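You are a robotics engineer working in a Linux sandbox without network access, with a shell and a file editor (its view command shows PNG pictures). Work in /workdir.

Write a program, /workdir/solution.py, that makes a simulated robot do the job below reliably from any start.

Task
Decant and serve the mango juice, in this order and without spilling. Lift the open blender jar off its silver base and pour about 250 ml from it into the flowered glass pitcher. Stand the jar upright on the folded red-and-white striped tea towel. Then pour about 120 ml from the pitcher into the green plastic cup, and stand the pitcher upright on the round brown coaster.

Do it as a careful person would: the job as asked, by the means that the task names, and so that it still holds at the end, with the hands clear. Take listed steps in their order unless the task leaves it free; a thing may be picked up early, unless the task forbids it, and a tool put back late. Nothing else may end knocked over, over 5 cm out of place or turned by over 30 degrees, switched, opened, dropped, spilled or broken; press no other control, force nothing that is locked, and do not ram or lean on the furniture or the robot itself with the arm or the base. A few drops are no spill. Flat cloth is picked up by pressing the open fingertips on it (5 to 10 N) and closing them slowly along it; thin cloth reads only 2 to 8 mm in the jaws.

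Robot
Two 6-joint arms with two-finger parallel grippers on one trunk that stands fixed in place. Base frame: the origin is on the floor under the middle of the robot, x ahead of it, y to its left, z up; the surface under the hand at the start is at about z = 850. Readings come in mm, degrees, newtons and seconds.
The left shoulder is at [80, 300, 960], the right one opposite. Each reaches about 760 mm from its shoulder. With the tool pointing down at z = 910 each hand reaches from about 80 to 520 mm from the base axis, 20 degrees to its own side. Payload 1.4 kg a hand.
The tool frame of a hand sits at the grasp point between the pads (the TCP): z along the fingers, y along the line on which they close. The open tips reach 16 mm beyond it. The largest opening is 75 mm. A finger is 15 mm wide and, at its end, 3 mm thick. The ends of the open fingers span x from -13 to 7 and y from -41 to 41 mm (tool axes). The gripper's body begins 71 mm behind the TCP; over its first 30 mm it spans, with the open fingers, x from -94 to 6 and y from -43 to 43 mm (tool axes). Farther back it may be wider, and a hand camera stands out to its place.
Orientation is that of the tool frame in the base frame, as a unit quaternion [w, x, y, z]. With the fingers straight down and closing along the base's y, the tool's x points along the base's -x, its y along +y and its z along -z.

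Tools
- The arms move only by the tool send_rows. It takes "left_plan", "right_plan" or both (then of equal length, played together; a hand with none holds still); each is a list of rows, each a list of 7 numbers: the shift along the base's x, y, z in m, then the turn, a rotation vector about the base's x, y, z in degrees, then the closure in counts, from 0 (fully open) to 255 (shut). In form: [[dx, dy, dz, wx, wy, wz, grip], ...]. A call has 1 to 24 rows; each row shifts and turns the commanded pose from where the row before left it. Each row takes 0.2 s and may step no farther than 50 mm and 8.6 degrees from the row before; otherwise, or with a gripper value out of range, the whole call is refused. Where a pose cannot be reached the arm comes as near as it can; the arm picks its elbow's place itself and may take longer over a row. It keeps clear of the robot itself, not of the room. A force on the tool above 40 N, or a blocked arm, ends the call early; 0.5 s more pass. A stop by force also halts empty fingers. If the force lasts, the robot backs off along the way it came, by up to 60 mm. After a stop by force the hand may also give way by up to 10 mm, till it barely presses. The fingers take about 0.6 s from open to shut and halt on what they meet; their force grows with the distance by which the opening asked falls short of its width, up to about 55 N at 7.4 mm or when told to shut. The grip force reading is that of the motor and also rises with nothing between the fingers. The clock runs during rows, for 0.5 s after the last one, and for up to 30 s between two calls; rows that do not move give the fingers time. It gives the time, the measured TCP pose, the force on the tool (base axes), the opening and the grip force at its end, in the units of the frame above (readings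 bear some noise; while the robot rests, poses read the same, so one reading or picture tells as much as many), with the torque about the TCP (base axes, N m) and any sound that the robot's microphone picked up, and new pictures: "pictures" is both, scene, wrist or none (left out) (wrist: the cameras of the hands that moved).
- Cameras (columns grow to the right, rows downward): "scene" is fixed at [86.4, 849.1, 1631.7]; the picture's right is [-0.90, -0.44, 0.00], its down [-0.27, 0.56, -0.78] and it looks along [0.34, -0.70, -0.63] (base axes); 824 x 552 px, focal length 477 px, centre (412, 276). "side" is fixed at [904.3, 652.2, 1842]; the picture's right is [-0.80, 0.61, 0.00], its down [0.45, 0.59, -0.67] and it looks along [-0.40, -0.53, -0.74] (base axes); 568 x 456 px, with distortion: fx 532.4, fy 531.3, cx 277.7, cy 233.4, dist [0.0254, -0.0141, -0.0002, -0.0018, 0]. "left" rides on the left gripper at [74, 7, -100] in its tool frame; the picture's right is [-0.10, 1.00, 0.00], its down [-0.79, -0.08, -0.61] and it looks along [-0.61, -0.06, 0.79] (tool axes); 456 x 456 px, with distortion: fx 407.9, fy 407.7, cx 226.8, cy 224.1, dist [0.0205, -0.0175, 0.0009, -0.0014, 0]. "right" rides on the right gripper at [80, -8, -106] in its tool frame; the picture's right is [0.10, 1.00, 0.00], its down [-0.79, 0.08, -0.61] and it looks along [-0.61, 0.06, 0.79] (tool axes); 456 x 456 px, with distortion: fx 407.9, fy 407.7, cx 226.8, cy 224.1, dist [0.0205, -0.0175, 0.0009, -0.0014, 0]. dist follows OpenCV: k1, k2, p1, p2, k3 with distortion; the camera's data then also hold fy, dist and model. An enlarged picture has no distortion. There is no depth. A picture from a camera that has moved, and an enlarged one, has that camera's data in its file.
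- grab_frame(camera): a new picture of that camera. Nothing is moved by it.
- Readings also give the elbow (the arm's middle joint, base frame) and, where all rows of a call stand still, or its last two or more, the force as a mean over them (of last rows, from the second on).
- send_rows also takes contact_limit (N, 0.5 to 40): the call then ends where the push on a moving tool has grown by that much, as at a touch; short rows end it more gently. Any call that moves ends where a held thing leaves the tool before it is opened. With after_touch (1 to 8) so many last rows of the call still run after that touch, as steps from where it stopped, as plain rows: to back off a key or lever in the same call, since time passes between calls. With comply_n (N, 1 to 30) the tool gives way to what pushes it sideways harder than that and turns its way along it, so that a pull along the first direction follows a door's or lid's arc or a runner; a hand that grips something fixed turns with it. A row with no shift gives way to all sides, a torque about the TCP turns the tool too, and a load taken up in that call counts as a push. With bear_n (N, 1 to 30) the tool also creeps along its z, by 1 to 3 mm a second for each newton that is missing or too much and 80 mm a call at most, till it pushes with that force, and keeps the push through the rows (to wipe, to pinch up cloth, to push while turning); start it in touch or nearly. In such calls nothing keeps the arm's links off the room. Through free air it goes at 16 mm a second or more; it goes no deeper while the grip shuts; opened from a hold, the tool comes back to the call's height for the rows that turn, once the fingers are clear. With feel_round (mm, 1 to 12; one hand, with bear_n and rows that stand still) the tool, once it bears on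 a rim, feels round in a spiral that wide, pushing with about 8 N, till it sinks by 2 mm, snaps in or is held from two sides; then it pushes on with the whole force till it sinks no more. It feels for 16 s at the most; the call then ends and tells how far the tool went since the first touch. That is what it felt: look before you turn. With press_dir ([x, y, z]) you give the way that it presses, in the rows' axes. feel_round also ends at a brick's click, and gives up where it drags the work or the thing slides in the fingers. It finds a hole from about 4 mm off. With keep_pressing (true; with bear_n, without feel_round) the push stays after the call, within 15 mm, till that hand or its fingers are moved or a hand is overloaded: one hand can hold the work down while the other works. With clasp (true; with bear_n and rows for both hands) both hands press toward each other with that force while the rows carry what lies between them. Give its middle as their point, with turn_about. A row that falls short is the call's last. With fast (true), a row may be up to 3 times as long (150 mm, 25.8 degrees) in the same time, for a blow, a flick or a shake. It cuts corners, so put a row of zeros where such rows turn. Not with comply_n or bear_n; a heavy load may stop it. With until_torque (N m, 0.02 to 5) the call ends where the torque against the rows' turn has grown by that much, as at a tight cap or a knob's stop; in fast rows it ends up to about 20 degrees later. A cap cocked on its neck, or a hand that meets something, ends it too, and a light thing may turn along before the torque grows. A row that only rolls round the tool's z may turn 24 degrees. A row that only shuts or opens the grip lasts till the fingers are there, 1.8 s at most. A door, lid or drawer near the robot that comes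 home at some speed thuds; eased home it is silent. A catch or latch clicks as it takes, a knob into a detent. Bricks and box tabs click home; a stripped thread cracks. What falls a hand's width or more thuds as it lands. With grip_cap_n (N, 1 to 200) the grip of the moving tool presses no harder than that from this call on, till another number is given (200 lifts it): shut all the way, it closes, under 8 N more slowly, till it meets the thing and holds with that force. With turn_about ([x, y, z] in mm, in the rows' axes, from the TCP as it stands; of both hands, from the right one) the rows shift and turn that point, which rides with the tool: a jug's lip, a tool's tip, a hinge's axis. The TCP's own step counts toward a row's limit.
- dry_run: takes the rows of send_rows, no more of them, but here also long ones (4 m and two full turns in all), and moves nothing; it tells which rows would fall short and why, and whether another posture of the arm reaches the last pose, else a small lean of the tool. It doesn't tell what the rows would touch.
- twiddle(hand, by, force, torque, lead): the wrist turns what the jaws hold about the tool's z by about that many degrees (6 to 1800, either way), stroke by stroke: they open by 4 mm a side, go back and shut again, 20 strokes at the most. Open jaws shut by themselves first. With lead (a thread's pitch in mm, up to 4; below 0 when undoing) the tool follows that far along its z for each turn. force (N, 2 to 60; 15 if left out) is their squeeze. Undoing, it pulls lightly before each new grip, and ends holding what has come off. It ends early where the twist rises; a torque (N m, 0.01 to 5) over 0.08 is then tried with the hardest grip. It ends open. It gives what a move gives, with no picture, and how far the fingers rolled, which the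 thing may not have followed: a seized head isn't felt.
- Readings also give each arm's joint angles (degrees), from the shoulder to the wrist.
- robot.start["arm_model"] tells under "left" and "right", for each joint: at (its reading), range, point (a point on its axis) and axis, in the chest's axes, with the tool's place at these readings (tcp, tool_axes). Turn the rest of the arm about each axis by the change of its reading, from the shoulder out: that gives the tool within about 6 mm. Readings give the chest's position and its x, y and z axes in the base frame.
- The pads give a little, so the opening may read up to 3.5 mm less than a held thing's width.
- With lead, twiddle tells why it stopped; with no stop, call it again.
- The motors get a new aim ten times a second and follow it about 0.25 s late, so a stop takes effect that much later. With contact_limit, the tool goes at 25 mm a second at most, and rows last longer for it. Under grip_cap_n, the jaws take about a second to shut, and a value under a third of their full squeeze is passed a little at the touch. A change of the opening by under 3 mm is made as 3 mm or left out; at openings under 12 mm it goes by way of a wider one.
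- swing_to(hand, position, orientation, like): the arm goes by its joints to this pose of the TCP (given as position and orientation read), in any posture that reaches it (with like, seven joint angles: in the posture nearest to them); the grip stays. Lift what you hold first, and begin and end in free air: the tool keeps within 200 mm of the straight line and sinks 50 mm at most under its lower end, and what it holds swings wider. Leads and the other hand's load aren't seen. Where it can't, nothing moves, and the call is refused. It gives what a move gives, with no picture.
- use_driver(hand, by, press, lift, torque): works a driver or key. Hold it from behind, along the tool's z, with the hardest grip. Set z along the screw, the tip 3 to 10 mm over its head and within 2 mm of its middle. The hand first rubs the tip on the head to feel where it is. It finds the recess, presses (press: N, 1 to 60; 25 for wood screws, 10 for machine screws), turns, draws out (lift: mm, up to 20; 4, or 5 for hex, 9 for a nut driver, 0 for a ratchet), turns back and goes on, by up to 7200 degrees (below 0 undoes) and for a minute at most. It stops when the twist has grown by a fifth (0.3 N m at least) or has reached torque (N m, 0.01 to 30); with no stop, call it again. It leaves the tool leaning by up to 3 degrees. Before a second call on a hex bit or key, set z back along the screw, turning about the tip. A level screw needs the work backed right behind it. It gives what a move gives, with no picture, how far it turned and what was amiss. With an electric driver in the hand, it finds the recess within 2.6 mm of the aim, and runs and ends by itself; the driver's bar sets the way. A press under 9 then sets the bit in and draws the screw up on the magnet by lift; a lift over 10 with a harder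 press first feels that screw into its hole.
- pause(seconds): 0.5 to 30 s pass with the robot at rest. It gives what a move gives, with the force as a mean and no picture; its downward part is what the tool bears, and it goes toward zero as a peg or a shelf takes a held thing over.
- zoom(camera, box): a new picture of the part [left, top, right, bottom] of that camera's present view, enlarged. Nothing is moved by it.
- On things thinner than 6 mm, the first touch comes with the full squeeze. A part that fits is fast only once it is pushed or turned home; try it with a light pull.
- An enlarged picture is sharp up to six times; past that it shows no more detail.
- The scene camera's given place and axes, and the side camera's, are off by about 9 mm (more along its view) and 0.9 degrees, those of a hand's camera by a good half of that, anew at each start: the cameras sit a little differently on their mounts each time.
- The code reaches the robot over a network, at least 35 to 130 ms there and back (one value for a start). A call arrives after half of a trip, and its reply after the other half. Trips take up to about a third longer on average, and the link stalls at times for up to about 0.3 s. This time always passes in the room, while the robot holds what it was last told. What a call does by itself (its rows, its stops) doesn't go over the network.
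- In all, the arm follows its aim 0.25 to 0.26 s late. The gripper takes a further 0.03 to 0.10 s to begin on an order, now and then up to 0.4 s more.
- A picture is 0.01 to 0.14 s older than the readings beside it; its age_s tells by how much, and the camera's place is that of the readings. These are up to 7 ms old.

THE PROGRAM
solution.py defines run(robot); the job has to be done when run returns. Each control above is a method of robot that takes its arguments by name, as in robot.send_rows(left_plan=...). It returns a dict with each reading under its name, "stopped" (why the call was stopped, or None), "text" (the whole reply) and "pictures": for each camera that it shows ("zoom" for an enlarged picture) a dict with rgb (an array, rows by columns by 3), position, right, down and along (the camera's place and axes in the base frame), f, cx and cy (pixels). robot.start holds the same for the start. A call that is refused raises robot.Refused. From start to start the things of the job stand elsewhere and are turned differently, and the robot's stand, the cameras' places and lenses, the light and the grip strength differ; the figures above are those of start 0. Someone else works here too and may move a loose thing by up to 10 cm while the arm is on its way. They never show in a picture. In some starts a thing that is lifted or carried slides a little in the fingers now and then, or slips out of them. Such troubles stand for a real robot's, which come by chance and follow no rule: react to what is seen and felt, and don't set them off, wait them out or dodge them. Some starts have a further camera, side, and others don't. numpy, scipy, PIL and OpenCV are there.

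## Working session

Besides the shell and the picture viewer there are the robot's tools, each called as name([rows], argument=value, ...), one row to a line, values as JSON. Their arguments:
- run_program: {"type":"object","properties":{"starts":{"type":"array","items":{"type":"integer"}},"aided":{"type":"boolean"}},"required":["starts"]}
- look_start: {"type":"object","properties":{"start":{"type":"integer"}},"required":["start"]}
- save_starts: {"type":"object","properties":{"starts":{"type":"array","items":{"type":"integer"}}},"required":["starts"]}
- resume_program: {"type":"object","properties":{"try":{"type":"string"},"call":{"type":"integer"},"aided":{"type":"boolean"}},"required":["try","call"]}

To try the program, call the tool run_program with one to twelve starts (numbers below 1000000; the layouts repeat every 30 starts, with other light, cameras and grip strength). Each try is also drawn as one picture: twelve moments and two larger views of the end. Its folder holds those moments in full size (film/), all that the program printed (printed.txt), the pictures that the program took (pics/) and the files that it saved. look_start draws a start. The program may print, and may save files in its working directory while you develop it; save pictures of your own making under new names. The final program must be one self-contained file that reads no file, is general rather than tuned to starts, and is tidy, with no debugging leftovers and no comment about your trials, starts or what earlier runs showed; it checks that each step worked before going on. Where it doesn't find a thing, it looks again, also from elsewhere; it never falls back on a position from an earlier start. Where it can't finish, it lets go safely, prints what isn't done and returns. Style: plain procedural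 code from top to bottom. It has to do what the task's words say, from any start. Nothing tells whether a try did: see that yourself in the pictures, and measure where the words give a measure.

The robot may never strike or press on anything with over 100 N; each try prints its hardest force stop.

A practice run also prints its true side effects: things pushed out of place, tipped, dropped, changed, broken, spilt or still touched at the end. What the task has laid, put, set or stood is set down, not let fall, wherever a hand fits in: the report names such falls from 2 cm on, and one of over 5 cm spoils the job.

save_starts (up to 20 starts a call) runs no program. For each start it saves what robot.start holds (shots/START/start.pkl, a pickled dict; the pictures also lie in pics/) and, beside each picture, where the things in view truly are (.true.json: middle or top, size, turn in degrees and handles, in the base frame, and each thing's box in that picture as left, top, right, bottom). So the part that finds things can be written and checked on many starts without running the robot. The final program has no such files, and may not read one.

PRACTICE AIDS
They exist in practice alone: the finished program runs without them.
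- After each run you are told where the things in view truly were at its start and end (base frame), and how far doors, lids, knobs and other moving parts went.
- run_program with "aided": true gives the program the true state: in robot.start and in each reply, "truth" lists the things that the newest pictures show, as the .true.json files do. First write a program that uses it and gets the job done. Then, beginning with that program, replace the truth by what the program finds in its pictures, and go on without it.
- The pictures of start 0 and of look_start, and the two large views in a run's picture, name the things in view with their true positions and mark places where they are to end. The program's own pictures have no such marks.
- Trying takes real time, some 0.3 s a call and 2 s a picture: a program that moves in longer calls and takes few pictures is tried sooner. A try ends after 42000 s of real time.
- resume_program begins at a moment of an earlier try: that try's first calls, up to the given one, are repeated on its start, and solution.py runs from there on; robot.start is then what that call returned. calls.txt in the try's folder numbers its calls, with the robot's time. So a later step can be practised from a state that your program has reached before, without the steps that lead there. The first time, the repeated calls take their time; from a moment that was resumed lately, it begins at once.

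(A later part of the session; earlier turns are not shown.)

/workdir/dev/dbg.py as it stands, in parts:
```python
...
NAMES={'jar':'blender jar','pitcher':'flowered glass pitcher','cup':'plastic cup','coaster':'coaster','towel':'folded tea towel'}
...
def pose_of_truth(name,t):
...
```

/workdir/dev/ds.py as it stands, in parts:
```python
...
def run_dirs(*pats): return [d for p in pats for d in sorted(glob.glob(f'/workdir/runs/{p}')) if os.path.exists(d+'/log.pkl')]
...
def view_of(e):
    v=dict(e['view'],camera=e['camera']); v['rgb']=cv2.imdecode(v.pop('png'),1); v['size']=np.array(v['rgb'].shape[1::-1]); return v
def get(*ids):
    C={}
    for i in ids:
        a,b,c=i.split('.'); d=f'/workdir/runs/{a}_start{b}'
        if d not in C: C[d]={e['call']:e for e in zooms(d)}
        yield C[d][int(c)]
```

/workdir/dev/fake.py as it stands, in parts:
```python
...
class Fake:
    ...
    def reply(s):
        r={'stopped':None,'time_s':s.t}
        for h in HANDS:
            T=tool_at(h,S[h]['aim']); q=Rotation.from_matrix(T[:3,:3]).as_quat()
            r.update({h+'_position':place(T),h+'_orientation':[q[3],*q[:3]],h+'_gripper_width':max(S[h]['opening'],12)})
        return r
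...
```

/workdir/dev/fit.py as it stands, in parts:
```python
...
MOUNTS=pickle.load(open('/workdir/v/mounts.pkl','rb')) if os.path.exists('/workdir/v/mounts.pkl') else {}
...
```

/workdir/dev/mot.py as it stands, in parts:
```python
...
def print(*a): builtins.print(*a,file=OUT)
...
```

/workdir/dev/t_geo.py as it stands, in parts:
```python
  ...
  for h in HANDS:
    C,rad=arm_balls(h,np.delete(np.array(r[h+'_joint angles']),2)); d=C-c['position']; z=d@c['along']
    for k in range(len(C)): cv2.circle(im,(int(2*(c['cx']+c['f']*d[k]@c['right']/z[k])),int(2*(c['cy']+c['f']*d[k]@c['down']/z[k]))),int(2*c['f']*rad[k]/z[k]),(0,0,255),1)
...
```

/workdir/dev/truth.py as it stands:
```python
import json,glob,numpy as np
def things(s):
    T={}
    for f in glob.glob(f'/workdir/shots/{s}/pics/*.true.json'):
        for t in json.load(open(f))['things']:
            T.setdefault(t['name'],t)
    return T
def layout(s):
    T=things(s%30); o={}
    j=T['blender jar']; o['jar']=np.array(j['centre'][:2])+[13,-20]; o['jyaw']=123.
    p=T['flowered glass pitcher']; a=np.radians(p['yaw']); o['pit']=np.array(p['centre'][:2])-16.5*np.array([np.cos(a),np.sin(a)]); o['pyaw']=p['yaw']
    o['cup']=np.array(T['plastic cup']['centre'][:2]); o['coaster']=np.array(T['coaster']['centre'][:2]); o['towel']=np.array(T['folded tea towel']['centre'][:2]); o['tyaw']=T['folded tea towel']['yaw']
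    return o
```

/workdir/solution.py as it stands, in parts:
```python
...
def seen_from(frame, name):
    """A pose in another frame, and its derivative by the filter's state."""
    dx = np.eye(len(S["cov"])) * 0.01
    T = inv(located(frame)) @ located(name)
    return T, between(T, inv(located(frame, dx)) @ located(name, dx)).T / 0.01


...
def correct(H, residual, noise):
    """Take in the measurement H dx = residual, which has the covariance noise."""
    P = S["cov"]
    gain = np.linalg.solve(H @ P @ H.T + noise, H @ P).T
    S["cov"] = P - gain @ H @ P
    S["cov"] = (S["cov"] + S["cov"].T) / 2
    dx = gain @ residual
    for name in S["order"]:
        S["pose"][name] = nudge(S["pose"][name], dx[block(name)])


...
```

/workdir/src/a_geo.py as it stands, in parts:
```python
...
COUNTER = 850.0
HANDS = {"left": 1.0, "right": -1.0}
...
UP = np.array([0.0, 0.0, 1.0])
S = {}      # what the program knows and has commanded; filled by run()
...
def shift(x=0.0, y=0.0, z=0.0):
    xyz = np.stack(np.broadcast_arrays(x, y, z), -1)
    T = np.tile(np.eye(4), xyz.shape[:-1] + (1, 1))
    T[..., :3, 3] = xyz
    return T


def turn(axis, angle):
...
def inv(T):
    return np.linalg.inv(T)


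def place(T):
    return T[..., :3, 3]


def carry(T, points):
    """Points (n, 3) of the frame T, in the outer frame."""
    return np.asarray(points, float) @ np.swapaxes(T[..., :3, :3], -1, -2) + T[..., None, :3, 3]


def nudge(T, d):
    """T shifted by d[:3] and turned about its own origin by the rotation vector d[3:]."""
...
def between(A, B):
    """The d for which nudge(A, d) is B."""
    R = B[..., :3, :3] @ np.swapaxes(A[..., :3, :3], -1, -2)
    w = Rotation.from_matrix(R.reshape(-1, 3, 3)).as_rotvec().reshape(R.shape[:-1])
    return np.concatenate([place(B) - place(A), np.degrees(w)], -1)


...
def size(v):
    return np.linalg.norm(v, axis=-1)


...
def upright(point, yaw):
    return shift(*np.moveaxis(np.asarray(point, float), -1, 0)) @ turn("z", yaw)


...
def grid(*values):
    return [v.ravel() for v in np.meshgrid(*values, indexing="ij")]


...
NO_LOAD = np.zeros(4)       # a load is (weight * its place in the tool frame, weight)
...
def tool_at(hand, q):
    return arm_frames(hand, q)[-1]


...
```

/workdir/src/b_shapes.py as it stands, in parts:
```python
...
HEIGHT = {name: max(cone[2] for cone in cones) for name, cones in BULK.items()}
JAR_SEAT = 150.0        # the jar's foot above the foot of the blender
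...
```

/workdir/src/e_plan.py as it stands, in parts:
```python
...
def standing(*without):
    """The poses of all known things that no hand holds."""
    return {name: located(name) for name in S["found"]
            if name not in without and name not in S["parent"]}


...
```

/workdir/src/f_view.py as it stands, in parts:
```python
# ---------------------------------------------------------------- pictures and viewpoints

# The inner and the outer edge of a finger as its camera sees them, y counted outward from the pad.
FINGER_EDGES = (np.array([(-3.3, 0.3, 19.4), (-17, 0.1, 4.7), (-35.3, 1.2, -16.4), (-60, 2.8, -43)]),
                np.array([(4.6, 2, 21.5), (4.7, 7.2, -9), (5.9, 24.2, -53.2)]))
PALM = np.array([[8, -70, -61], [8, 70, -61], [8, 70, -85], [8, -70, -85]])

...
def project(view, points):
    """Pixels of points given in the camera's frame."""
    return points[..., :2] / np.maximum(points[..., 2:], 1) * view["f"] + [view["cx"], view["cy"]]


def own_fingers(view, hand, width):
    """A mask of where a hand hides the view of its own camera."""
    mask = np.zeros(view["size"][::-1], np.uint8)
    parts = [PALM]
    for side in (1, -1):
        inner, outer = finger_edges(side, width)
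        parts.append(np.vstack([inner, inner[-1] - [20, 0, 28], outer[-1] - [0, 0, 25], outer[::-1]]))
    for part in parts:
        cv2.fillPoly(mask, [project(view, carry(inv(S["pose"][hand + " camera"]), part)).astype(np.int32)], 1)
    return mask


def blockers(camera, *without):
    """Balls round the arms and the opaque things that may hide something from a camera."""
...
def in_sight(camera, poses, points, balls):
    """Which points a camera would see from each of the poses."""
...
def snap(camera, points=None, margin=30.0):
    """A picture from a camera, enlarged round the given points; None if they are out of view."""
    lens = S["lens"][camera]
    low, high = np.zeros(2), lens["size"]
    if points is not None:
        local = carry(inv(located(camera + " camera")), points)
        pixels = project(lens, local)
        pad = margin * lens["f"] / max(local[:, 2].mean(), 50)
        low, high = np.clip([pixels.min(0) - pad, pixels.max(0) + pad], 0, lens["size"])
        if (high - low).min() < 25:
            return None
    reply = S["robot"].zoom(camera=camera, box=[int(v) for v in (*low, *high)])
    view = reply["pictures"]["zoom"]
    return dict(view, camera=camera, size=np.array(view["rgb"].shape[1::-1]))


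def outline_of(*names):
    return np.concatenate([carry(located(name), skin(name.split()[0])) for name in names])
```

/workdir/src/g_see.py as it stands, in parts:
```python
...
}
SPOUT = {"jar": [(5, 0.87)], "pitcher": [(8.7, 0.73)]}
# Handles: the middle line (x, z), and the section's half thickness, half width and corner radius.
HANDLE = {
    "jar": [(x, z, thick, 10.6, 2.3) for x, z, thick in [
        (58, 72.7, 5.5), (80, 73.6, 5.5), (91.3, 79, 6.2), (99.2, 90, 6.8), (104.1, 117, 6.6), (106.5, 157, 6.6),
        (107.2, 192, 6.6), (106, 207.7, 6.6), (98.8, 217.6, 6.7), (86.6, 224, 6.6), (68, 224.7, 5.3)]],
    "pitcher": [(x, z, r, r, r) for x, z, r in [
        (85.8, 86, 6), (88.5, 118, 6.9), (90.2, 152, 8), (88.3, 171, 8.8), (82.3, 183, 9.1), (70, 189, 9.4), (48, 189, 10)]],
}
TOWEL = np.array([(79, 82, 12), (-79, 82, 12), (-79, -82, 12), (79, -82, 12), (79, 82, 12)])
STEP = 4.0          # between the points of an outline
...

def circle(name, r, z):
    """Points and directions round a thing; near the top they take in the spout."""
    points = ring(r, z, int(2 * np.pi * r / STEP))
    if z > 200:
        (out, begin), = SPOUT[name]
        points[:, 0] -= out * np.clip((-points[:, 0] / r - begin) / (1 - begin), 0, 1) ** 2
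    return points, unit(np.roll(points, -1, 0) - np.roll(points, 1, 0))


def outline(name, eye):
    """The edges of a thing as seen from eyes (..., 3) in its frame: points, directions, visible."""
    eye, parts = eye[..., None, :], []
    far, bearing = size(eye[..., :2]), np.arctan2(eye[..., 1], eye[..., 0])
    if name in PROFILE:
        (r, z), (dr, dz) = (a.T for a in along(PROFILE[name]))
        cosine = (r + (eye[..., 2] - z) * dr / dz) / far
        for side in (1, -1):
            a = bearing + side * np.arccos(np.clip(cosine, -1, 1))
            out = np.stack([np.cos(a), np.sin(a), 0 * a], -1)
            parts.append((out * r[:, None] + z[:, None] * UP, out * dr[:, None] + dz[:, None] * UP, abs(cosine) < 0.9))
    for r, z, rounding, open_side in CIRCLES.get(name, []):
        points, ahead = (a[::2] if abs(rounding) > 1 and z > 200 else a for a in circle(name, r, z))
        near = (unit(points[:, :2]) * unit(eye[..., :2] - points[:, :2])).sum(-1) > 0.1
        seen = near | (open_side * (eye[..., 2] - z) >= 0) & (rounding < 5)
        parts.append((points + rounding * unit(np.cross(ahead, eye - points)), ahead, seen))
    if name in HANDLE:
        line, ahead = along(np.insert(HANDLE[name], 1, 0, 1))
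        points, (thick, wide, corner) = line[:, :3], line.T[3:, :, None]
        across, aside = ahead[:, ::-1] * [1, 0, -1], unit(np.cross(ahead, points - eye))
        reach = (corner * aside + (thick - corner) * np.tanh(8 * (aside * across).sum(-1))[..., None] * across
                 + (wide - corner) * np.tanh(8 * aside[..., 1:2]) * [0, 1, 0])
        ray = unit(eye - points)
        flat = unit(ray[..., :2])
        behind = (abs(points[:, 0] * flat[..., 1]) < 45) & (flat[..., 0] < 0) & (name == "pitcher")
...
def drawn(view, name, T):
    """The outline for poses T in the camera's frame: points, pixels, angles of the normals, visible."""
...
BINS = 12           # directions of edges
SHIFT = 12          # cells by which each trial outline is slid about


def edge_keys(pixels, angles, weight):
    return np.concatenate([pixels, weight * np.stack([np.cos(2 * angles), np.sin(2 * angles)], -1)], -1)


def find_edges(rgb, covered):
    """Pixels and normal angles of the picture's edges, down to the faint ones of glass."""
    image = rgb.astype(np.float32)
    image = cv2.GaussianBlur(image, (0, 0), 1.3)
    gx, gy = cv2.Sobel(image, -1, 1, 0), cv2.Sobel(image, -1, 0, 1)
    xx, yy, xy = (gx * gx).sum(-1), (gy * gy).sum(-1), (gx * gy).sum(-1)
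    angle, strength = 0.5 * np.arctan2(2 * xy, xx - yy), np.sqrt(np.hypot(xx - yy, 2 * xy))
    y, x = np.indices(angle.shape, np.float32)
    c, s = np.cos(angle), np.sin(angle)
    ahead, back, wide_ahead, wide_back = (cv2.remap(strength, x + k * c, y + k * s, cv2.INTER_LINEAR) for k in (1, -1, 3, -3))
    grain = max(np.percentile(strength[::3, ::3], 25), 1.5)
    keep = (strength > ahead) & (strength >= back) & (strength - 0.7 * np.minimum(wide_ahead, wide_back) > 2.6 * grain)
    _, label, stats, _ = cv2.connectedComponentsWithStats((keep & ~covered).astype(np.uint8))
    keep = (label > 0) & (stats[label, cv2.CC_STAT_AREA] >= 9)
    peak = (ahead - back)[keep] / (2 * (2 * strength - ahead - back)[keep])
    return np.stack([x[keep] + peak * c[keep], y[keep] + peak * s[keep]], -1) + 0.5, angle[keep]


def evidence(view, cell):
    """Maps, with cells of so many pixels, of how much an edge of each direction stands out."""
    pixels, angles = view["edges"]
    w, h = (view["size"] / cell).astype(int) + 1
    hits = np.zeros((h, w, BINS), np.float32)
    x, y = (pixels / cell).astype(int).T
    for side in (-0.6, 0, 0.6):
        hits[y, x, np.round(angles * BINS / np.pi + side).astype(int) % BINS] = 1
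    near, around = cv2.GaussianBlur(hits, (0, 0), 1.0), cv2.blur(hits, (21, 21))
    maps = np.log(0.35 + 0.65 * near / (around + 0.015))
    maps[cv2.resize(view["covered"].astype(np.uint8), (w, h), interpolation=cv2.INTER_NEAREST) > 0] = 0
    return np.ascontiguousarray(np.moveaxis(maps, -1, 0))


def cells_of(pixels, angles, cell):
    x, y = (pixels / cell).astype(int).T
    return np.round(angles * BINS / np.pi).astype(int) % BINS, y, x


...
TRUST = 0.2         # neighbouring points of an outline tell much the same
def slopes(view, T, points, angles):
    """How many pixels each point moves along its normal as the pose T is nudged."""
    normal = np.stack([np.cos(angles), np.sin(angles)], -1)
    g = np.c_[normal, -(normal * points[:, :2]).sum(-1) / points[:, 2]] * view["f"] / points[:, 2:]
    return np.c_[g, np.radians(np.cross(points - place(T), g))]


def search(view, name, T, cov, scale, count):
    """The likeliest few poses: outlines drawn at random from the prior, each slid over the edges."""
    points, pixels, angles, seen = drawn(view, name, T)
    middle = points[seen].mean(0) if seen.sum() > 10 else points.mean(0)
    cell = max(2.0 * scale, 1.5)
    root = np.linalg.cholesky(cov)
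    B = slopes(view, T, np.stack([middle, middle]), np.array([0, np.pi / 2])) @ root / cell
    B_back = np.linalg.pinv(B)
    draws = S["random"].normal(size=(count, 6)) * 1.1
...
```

```bash
cd /workdir && cat > src/c_know.py <<'E'


# ---------------------------------------------------------------- what is known, and how well
#
# One Kalman filter holds the poses of the things and of the cameras, and the offsets of the
# joints from their readings.  A hand's camera and a held vessel hang on that hand.

OFFSET_SPREAD = np.array([0.8, 1.5, 1.7, 2.5, 1.5, 2.4])


def spread(mm, degrees):
    """The covariance of a pose with these standard deviations."""
    return np.diag(np.r_[np.broadcast_to(mm, 3), np.broadcast_to(degrees, 3)] ** 2.0)


def standing_spread(mm, yaw):
    return spread([mm, mm, 0.5], [0.15, 0.15, yaw])


def grip_spread(name, mm, degrees):
    """The covariance of a held vessel that shifts and turns about the grasp point."""
    T = S["pose"][name]
    A = between(T, nudge(np.eye(4), 0.01 * np.eye(6)) @ T).T / 0.01
    return A @ spread(mm, degrees) @ A.T


def block(name):
    k = 6 * S["order"].index(name)
    return slice(k, k + 6)


def believe(name, value, cov, parent=None):
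    """Start a pose, or an arm's offsets, afresh."""
    if name not in S["order"]:
        S["order"].append(name)
        S["cov"] = np.pad(S["cov"], (0, 6))
    S["pose"][name], S["parent"][name] = value, parent
    S["cov"][block(name)] = S["cov"][:, block(name)] = 0
    doubt(name, cov)


def doubt(name, cov):
    S["cov"][block(name), block(name)] += cov


def posture(hand):
    """The true angles of an arm's joints."""
    return S["read"][hand] + S["pose"][hand]


def located(name, dx=None):
    """The pose of a tool, camera or thing, optionally for a change dx of the filter's state."""
    if name is None:
        return np.eye(4)
    d = np.zeros(6) if dx is None else dx[..., block(name)]
    if name in HANDS:
        return tool_at(name, posture(name) + d)
    return located(S["parent"][name], dx) @ nudge(S["pose"][name], d)


def seen_from(frame, name):
    """A pose in another frame, and its derivative by the filter's state."""
    dx = np.eye(len(S["cov"])) * 0.01
    T = inv(located(frame)) @ located(name)
    return T, between(T, inv(located(frame, dx)) @ located(name, dx)).T / 0.01


def hang(name, parent):
    """Let a thing move with a hand from now on, or with none."""
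    T, H = seen_from(parent, name)
    F = np.eye(len(S["cov"]))
    F[block(name)] = H
    S["cov"], S["pose"][name], S["parent"][name] = F @ S["cov"] @ F.T, T, parent


def correct(H, residual, noise):
    """Take in the measurement H dx = residual, which has the covariance noise."""
    P = S["cov"]
    gain = np.linalg.solve(H @ P @ H.T + noise, H @ P).T
    P = P - gain @ H @ P
    S["cov"], dx = (P + P.T) / 2, gain @ residual
    for name in S["order"]:
        if name in HANDS:
            S["pose"][name] = S["pose"][name] + dx[block(name)]
            S[name]["aim"] = S[name]["aim"] + dx[block(name)]
        else:
            S["pose"][name] = nudge(S["pose"][name], dx[block(name)])


def camera_pose(picture):
    T = shift(*picture["position"])
    axes = np.array([picture["right"], picture["down"], picture["along"]], float).T
    T[:3, :3] = Rotation.from_matrix(axes).as_matrix()
    return T


def reading(reply, hand):
    w, x, y, z = reply[hand + "_orientation"]
    T = shift(*reply[hand + "_position"])
    T[:3, :3] = Rotation.from_quat([x, y, z, w]).as_matrix()
    return T


def take_readings(reply):
    """Follow the arms' readings; play in the joints and in the grip adds doubt as they move."""
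    read = {hand: np.delete(reply[hand + "_joint angles"], 2) for hand in HANDS}
    for hand in HANDS:
        moved = np.minimum(np.abs(read[hand] - S["read"][hand]).max() / 15, 1)
        doubt(hand, np.diag((0.12 * OFFSET_SPREAD) ** 2) * moved)
        if S[hand]["holds"]:
            doubt(S[hand]["holds"], grip_spread(S[hand]["holds"], 0.8, 0.6) * moved)
        S[hand]["width"] = reply[hand + "_gripper_width"]
    S["read"] = read


def begin(robot):
    start = robot.start
    S.clear()
    S.update(robot=robot, random=np.random.default_rng(1), pose={}, parent={}, order=[], cov=np.zeros((0, 0)),
             found=[], lens={}, juice={"jar": 400.0, "pitcher": 0.0, "cup": 0.0},
             read={hand: np.delete(start[hand + "_joint angles"], 2) for hand in HANDS})
    for hand in HANDS:
        S[hand] = dict(aim=S["read"][hand], command=reading(start, hand), trim=np.zeros(6), lag=np.zeros(6),
                       load=NO_LOAD, holds=None, opening=75.0, width=75.0)
        believe(hand, np.zeros(6), np.diag(OFFSET_SPREAD ** 2))
    for camera, picture in start["pictures"].items():
        S["lens"][camera] = dict(picture, size=np.array(picture["rgb"].shape[1::-1]), white=white_of(picture["rgb"]))
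        if camera in HANDS:
            believe(camera + " camera", inv(reading(start, camera)) @ camera_pose(picture), spread(4.5, 0.35), camera)
        else:
            believe(camera + " camera", camera_pose(picture), spread(8.0, 0.7))
E
python - <<'E'
def sub(f,a,b,n=1):
    s=open(f).read(); assert a in s,(f,a); open(f,'w').write(s.replace(a,b,n))
sub('src/f_view.py','''FINGER_EDGES = (np.array([(-3.3, 0.3, 19.4), (-17, 0.1, 4.7), (-35.3, 1.2, -16.4), (-60, 2.8, -43)]),
                np.array([(4.6, 2, 21.5), (4.7, 7.2, -9), (5.9, 24.2, -53.2)]))
PALM = np.array([[8, -70, -61], [8, 70, -61], [8, 70, -85], [8, -70, -85]])''','''FINGER_EDGES = (np.array([(-1.8, 0.3, 17.7), (-15.5, 0.1, 3), (-33.8, 1.2, -18.1), (-52, 2.4, -38)]),
                np.array([(6.1, 2, 19.8), (6.2, 7.2, -10.7), (7.4, 24.2, -54.9)]))
PALM = np.array([[8, -70, -62], [8, 70, -62], [8, 70, -95], [8, -70, -95]])''')
sub('src/f_view.py','inner[-1] - [20, 0, 28]','inner[-1] - [30, 0, 36]')
sub('src/f_view.py','''    return dict(view, camera=camera, size=np.array(view["rgb"].shape[1::-1]))''','''    return dict(view, camera=camera, size=np.array(view["rgb"].shape[1::-1]), read=S["read"],
                widths={hand: S[hand]["width"] for hand in HANDS})''')
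sub('src/e_plan.py','name not in S["parent"]}','not S["parent"][name]}')
s=open('src/g_see.py').read()
s=s.replace("TOWEL = np.array([(79, 82, 12), (-79, 82, 12), (-79, -82, 12), (79, -82, 12), (79, 82, 12)])","TOWEL = np.array([(78, 78, 9), (-78, 78, 9), (-78, -78, 9), (78, -78, 9), (78, 78, 9)])")
s=s.replace('''    eye, parts = eye[..., None, :], []
''','''    eye, parts, (name, *body_only) = eye[..., None, :], [], name.split()
''')
s=s.replace("circle(name, r, z))","circle(r, z, None if body_only else SPOUT.get(name)))")
s=s.replace('''def circle(name, r, z):''','def circle(r, z, spout):').replace('''    if z > 200:
        (out, begin), = SPOUT[name]''','''    if spout and z > 200:
        out, begin = spout''').replace('SPOUT = {"jar": [(5, 0.87)], "pitcher": [(8.7, 0.73)]}','SPOUT = {"jar": (5, 0.87), "pitcher": (8.7, 0.73)}')
s=s.replace("    if name in HANDLE:","    if name in HANDLE and not body_only:")
a=s.index('def find_edges'); b=s.index('def evidence')
s=s[:a]+'''def find_edges(image):
    """Pixels and normal angles of a picture's edges, down to the faint ones of glass."""
    image = np.atleast_3d(cv2.GaussianBlur(image.astype(np.float32), (0, 0), 1.3))
    gx, gy = np.atleast_3d(cv2.Sobel(image, -1, 1, 0), cv2.Sobel(image, -1, 0, 1))
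    xx, yy, xy = (gx * gx).sum(-1), (gy * gy).sum(-1), (gx * gy).sum(-1)
    angle, strength = 0.5 * np.arctan2(2 * xy, xx - yy), np.sqrt(np.hypot(xx - yy, 2 * xy))
    y, x = np.indices(angle.shape, np.float32)
    c, s = np.cos(angle), np.sin(angle)
    ahead, back, *beside = (cv2.remap(strength, x + k * c, y + k * s, cv2.INTER_LINEAR) for k in (1, -1, 3, -3))
    grain = max(np.percentile(strength[::3, ::3], 25), 1.5)
    keep = (strength > ahead) & (strength >= back) & (strength - 0.7 * np.minimum(*beside) > 2.6 * grain)
    _, label, stats, _ = cv2.connectedComponentsWithStats(keep.astype(np.uint8))
    keep &= stats[label, cv2.CC_STAT_AREA] >= 9
    peak = (ahead - back)[keep] / (2 * (2 * strength - ahead - back)[keep])
    return np.stack([x[keep] + peak * c[keep], y[keep] + peak * s[keep]], -1) + 0.5, angle[keep]


def white_of(rgb):
    """The colour that a camera gives to the white counter and walls."""
    pixels = rgb[::3, ::3].reshape(-1, 3).astype(float)
    pixels = pixels[(pixels.min(1) > 0.72 * pixels.max(1)) & (pixels.max(1) < 250)]
    return np.median(pixels[pixels.sum(1) >= np.median(pixels.sum(1))], 0)


def disc(radius):
    return cv2.getStructuringElement(cv2.MORPH_ELLIPSE, (2 * max(int(radius), 1) + 1,) * 2)


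def coloured(view, name, scale):
    """A mask of the patches of a thing's colour, for scale pixels to a millimetre."""
    hue, hue_range, palest, deepest, darkest, gaps = COLOUR[name]
    balanced = (view["rgb"] / S["lens"][view["camera"]]["white"]).astype(np.float32)
    h, s, v = cv2.split(cv2.cvtColor(cv2.GaussianBlur(balanced, (0, 0), 1.2), cv2.COLOR_RGB2HSV))
    mask = (abs((h - hue + 180) % 360 - 180) < hue_range) & (s > palest) & (s < deepest) & (v > darkest)
    mask = cv2.morphologyEx(mask.astype(np.uint8), cv2.MORPH_CLOSE, disc(gaps * scale))
    return cv2.morphologyEx(mask, cv2.MORPH_OPEN, disc(4 * scale))


def prepared(view, name, depth):
    """A view with the edges that serve to fit a thing at this depth, and a mask of what hides it."""
    camera = view["camera"]
    covered = np.zeros(view["size"][::-1], np.uint8)
    if name != "fingers":
        centres, radii = blockers(camera, name)
        centres = carry(inv(located(camera + " camera")), centres)
        for centre, radius in zip(centres, 0.9 * radii):
            if 10 < centre[2] < depth + 20 and size(centre[:2]) < 2.5 * centre[2]:
                cv2.circle(covered, project(view, centre).astype(int).tolist(), int(radius * view["f"] / centre[2]), 1, -1)
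        if camera in HANDS:
            covered |= cv2.dilate(own_fingers(view, camera, view["widths"][camera]), disc(view["f"] / 100))
    if name in ("towel", "coaster"):
        pixels, angles = find_edges(255 * coloured(view, name, view["f"] / depth))
    else:
        pixels, angles = view["all edges"] = view.get("all edges") or find_edges(view["rgb"])
    free = covered[tuple(pixels.astype(int).T[::-1])] == 0
    return dict(view, covered=covered > 0, edges=(pixels[free], angles[free]))


'''+s[b:]
s=s.replace('''SHIFT = 12          # cells by which each trial outline is slid about
''','''SHIFT = 12          # cells by which each trial outline is slid about
SLIDES = np.stack(grid(*[np.arange(-SHIFT, SHIFT + 1)] * 2)[::-1], -1)
# Hue and its range, least and most saturation, least brightness, and the gaps to close.
COLOUR = {
    "jar": (35, 10, 0.35, 1, 0.4, 2),
    "cup": (126, 22, 0.25, 1, 0.08, 2),
    "coaster": (31, 9, 0.27, 0.65, 0.35, 3),
    "towel": (2, 14, 0.4, 1, 0.1, 11),
}
''')
a=s.index('def search(')
s=s[:a]+'''def slid(view, name, poses, cell):
    """For the outline at each pose, its support at each of the SLIDES."""
    maps = np.pad(evidence(view, cell), ((0, 0), (SHIFT, SHIFT), (SHIFT, SHIFT)))
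    windows = np.lib.stride_tricks.sliding_window_view(maps, (2 * SHIFT + 1,) * 2, (1, 2))
    scores = []
    for pixels, angles, seen in zip(*drawn(view, name, poses)[1:]):
        scores.append(windows[cells_of(pixels[seen][::2], angles[seen][::2], cell)].sum(0).ravel())
    return 2 * TRUST * np.array(scores)


def search(view, name, T, cov, scale):
    """The likeliest few nudges of T: outlines drawn at random from cov, each slid over the edges."""
    points, _, angles, seen = drawn(view, name, T)
    if seen.sum() > 30:
        points, angles = points[seen], angles[seen]
    cell, root = max(2.0 * scale, 1.5), np.linalg.cholesky(cov)
    B = slopes(view, T, np.stack([points.mean(0)] * 2), np.array([0, np.pi / 2])) @ root / cell
    back = np.linalg.pinv(B).T
    bending = slopes(view, T, points, angles) @ root @ (np.eye(6) - B.T @ back) / cell / np.sqrt(len(points))
    trials = np.maximum(np.r_[np.linalg.svd(bending, compute_uv=False) * 1.5, np.linalg.svd(B, compute_uv=False) / 5], 1)
    draws = S["random"].normal(size=(int(min(16 * trials.prod(), 700)), 6)) * 1.1
    draws[0] = 0
    drift = draws @ B.T
    draws -= (drift * np.minimum(1, 0.6 * SHIFT / np.maximum(size(drift), 1e-6))[:, None]) @ back
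    scores = slid(view, name, nudge(T, draws @ root.T), cell)
    scores -= 0.5 * ((draws[:, None] + SLIDES @ back) ** 2).sum(-1)
    found = ((draws + SLIDES[scores.argmax(1)] @ back) @ root.T)[np.argsort(-scores.max(1))]
    marks = project(view, carry(nudge(T, found) @ inv(T), points[::10]))
    best, apart = [], np.ones(len(found), bool)
    while len(best) < 4 and apart.any():
        best.append(np.argmax(apart))
        apart &= size(marks - marks[best[-1]]).mean(-1) > 2 * cell
    return found[best]


def refine(view, name, T, cov, scale, d, tree):
    """Pull the outline of the pose nudge(T, d) onto the edges."""
    for reach in scale * np.array([4, 3, 3, 2, 2, 1.5, 1.2, 1]):
        points, pixels, angles, seen = drawn(view, name, nudge(T, d))
        seen[seen] = ~view["covered"][tuple(pixels[seen].astype(int).T[::-1])]
        points, pixels, angles = points[seen], pixels[seen], angles[seen]
        distance, nearest = tree.query(edge_keys(pixels, angles, 5 * scale))
        off = ((view["edges"][0][nearest] - pixels) * np.stack([np.cos(angles), np.sin(angles)], -1)).sum(-1)
        weight = np.exp(-0.25 * (distance / (reach + scale)) ** 2 - 0.15 * (off / reach) ** 2)
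        weight *= np.sqrt(TRUST) / max(reach / 2, scale)
        J = slopes(view, nudge(T, d), points, angles) * weight[:, None]
        rhs = off * weight + J @ d
        d = np.linalg.solve(J.T @ J + inv(cov), J.T @ rhs)
    return dict(d=d, J=J, rhs=rhs, pixels=pixels, angles=angles)


def match(view, name, T, cov):
    """The best fit round the pose T in the camera's frame: its score, nudge d and equations J d = rhs."""
    points, _, _, seen = drawn(view, name, T)
    scale = view["f"] / np.median(points[seen, 2] if seen.any() else np.maximum(points[:, 2], 200))
    fits = [dict(score=0.0, share=0.0, points=0)]
    if len(view["edges"][1]) > 20:
        fine = max(scale, 1.0)
        tree, maps = cKDTree(edge_keys(*view["edges"], 5 * fine)), evidence(view, fine)
        fits = [refine(view, name, T, cov, fine, d, tree) for d in search(view, name, T, cov, scale)]
        for fit in fits:
            support = maps[cells_of(fit["pixels"], fit["angles"], fine)]
            fit.update(score=TRUST * support.sum() - 0.5 * fit["d"] @ inv(cov) @ fit["d"],
                       share=(support > 0).sum() / max(len(support), 20), points=len(support))
    return max(fits, key=lambda fit: fit["score"])


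# ---------------------------------------------------------------- finding and following the things

SEEN, SURE = 4.0, 10.0      # scores of a fit near the expected place, and of one away from it
MODEL_ERROR = spread(0.7, 0.35)
WORKTOP = np.array([[280, -800], [860, 700]])       # where things are looked for


def fit_to(view, name, shape, more=0.0):
    """Fit a shape where a thing is believed to be, with more doubt about that."""
    T, H = seen_from(view["camera"] + " camera", name)
    middle = carry(T, [[0, 0, HEIGHT.get(shape.split()[0], 0) / 2]])[0]
    cov = H @ S["cov"] @ H.T + H[:, block(name)] @ (more * np.ones((6, 6))) @ H[:, block(name)].T + MODEL_ERROR
    if middle[2] < 50 or (not np.any(more) and drawn(view, shape, T)[3].sum() < 15):
        return dict(score=0.0, share=0.0, points=0)
    return dict(match(prepared(view, shape.split()[0], middle[2]), shape, T, cov), H=H)


def take_fit(fit):
    Q, R = np.linalg.qr(fit["J"])
    correct(R @ fit["H"], Q.T @ fit["rhs"], np.eye(6) + R @ MODEL_ERROR @ R.T)


def see(view, name, shape=None):
    """Update what is known from a picture; tells whether it shows the thing, moved or not."""
    if view is None:
        return False
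    fit = fit_to(view, name, shape or name)
    if shape is None and (fit["share"] < 0.8 or fit["score"] < SURE):
        held = S["parent"][name]
        more = grip_spread(name, [12, 3, 12], [4, 9, 4]) if held else standing_spread(50, 25)
        other = fit_to(view, name, name, more)
        if other["score"] > max(fit["score"] + (3 if held else 6), SEEN if held else SURE):
            doubt(name, more)
            fit = other
    if fit["score"] < SEEN or fit["points"] < 15:
        return False
    take_fit(fit)
    return True


def look(cameras, *names):
    """Take a picture of the things with each camera; tells whether each thing showed in one."""
    missing = set(names)
    for camera in cameras:
        points = outline_of(*names)
        if in_sight(camera, located(camera + " camera"), points, blockers(camera, *names)).mean() > 0.04:
            view = snap(camera, points, 70)
            missing -= {name for name in names if see(view, name)}
    return not missing


def on_plane(view, pixels, z):
    """Where the rays through the pixels meet the height z."""
    C = located(view["camera"] + " camera")
    rays = np.c_[(pixels - [view["cx"], view["cy"]]) / view["f"], np.ones(len(pixels))] @ C[:3, :3].T
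    return place(C) + rays * (z - C[2, 3]) / np.minimum(rays[:, 2:], -0.01)


def leads(view, name, area):
    """Places in the area where a picture suggests a thing, by its colour or else by its outline."""
    foot = COUNTER + (JAR_SEAT if name == "jar" else 0)
    C = located(view["camera"] + " camera")
    spots = np.stack(grid(*[np.arange(low, high, 30.0) for low, high in area.T], [foot]), -1)
    middle = HEIGHT[name] * (0.23 if name == "jar" else 0.5)
    local = carry(inv(C), spots + middle * UP)
    pixels = project(view, local)
    keep = (local[:, 2] > 150) & (pixels > 0).all(-1) & (pixels < view["size"]).all(-1)
    if not keep.any():
        return []
    depth = np.median(local[keep, 2])
    scale = view["f"] / depth
    if name in COLOUR:
        _, _, stats, centres = cv2.connectedComponentsWithStats(coloured(view, name, scale))
        areas = stats[1:, cv2.CC_STAT_AREA] / scale ** 2
        pixels = centres[1:][np.argsort(-areas)[:np.count_nonzero(areas > 900)]]
    else:
        cell = max(2.5 * scale, 1.5)
        scores = slid(prepared(view, name, depth), name + " body", inv(C) @ upright(spots[keep], 0), cell)
        order = np.argsort(-scores.max(1))[:np.count_nonzero(scores.max(1) > 3)]
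        pixels = (pixels[keep] + cell * SLIDES[scores.argmax(1)])[order]
    places = []
    for point in on_plane(view, pixels, foot + middle) - middle * UP:
        inside = (point[:2] > area[0]).all() and (point[:2] < area[1]).all()
        if inside and all(size(point - other) > 40 for other in places):
            places.append(point)
    return places[:6 if name != "pitcher" else 2]


def through(views):
    """Go through earlier pictures, each with the arms as they were then."""
    now = S["read"]
    for view in views:
        S["read"] = view["read"]
        yield view
    S["read"] = now


def candidates(name, views, area):
    """Each (score, place) at which the pictures show a thing of this kind, the best first."""
    sightings, groups = [], []
    for view in through(views):
        for point in leads(view, name, area):
            believe("trial", upright(point, 0), standing_spread(15, 25 if name == "towel" else 1))
            fit = fit_to(view, "trial", name + " body")
            if fit["score"] > SEEN:
                dx = S["cov"] @ fit["H"].T @ np.linalg.solve(fit["H"] @ S["cov"] @ fit["H"].T + MODEL_ERROR, fit["d"])
                sightings.append((fit["score"], *place(located("trial", dx))))
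    sightings = np.array(sorted(sightings, reverse=True)).reshape(-1, 4)
    while len(sightings):
        near = size(sightings[:, 1:] - sightings[0, 1:]) < 50
        scores = sightings[near, 0]
        groups.append((scores.max() + 0.5 * (scores - SEEN).sum(), np.average(sightings[near, 1:], 0, scores)))
        sightings = sightings[~near]
    return sorted(groups, key=lambda group: -group[0])


def pin(name, point, views):
    """Take a thing to stand near a point, and refine that by the pictures."""
    believe(name, upright(point, 0), standing_spread(18, 25 if name == "towel" else 1))
    S["found"] += [] if name in S["found"] else [name]
    for view in through(views):
        see(view, name, name.split()[0] + " body")


def find_handle(name, views):
    """Turn a standing vessel to where the pictures show its handle; tells whether that is clear."""
    yaws = np.arange(0, 360, 3.0)
    votes = np.zeros(len(yaws))
    for view in through(views):
        T = seen_from(view["camera"] + " camera", name)[0]
        if drawn(view, name, T)[3].sum() > 100:
            depth = carry(T, [100 * UP])[0, 2]
            scores = slid(prepared(view, name, depth), name, T @ turn("z", yaws), max(1.5 * view["f"] / depth, 1.2))
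            votes += scores[:, size(SLIDES) < 1.5].max(1)
    best = yaws[np.argmax(votes)]
    S["pose"][name] = S["pose"][name] @ turn("z", best)
    doubt(name, standing_spread(1, 6))
    for view in through(views):
        see(view, name, name)
    return votes.max() - votes[abs((yaws - best + 180) % 360 - 180) > 25].max()
'''
open('src/g_see.py','w').write(s)
E
cat > dev/replay.py <<'E'
"run the vision over a logged run"
from fit import *
import truth as TR
class R0: pass
def start_of(d):
    k=int(d.split('start')[-1]); r=R0(); r.start=pickle.load(open(f'/workdir/shots/{k}/start.pkl','rb')); return k,r
def as_view(e):
    return dict(view_of(e),read=S['read'],widths={h:S[h]['width'] for h in HANDS})
def err(name,W):
    d=between(W,located(name)); 
    return d
def survey_replay(d,cams=('scene','side','left','right'),verbose=True):
    k,r=start_of(d); begin(r); L=pickle.load(open(d+'/log.pkl','rb'))['log']; views=[]; done=set(); last={t['name']:t for t in TR.things(k).values()}; out=[]
    for i,e in enumerate(L):
        if 'survey' not in e['stack'] and 'raise_arms' not in e['stack']: break
        take_readings(e['reply'])
        if e['m']=='zoom' and e['camera'] in cams or e.get('camera') in HANDS:
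            v=as_view(e); c=e['camera']
            if c in HANDS and c not in done:
                f=fit_to(v,c,'fingers'); take_fit(f); done.add(c); out.append(f"{c[0]}{f['score']:.0f}/{size(between(S['pose'][c+' camera'],MOUNTS[d.split('/')[-1],c])[:3]-[-1.5,0,1.7]):.1f}")
            if c in cams and not (c not in HANDS and (v['f']<1.1*S['lens'][c]['f'] or 'inspect' in e['stack'])): views.append(v)
    for n in('towel','coaster','cup','jar','pitcher'):
        t=time.time(); c=candidates(n,views,WORKTOP)
        if not c: out.append(f'{n} NONE'); continue
        pin(n,c[0][1],views); m=find_handle(n,views) if n in HANDLE else 0
        e_=err(n,pose_of_truth(n,last[NAMES[n]])); out.append(f"{n[:3]} {c[0][0]:.0f}/{c[1][0] if len(c)>1 else 0:.0f} e{size(e_[:3]):.0f}"+(f" y{e_[5]:.0f} m{m:.0f}" if n in HANDLE else ''))
    c=candidates('glass',views,WORKTOP); J=place(pose_of_truth('jar',last['blender jar']))[:2]; G_=J+np.array([(-155,-330),(-165,-450),(-150,-570),(-140,-700)])
    out.append('G '+' '.join(f"{s:.0f}{'abcd'[size(G_-p[:2]).argmin()] if size(G_-p[:2]).min()<25 else '!' }" for s,p in c))
    if verbose: print(k,' | '.join(out),flush=True)
    return L[i:],last
def job(a):
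    t=time.time(); survey_replay(*a); return time.time()-t
if __name__=='__main__':
    from multiprocessing import Pool
    with Pool(2) as p: print(np.round(p.map(job,[(d,sys.argv[1].split(',')) for d in run_dirs(*sys.argv[2:])],1)))
E
export OMP_NUM_THREADS=1; python dev/replay.py scene,side,left,right '012*'
```

```text
multiprocessing.pool.RemoteTraceback: 
"""
Traceback (most recent call last):
  File "/workdir/dev/replay.py", line 32, in job
    t=time.time(); survey_replay(*a); return time.time()-t
                   ~~~~~~~~~~~~~^^^^
  File "/workdir/dev/replay.py", line 16, in survey_replay
    take_readings(e['reply'])
    ~~~~~~~~~~~~~^^^^^^^^^^^^
  File "/workdir/src/c_know.py", line 106, in take_readings
    read = {hand: np.delete(reply[hand + "_joint angles"], 2) for hand in HANDS}
                            ~~~~~^^^^^^^^^^^^^^^^^^^^^^^^
KeyError: 'left_joint angles'
"""

The above exception was the direct cause of the following exception:

Traceback (most recent call last):
  File "/workdir/dev/replay.py", line 35, in <module>
    with Pool(2) as p: print(np.round(p.map(job,[(d,sys.argv[1].split(',')) for d in run_dirs(*sys.argv[2:])],1)))
                                      ~~~~~^^^^^^^^^^^^^^^^^^^^^^^^^^^^^^^^^^^^^^^^^^^^^^^^^^^^^^^^^^^^^^^^^^^^^
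KeyError: 'left_joint angles'
```

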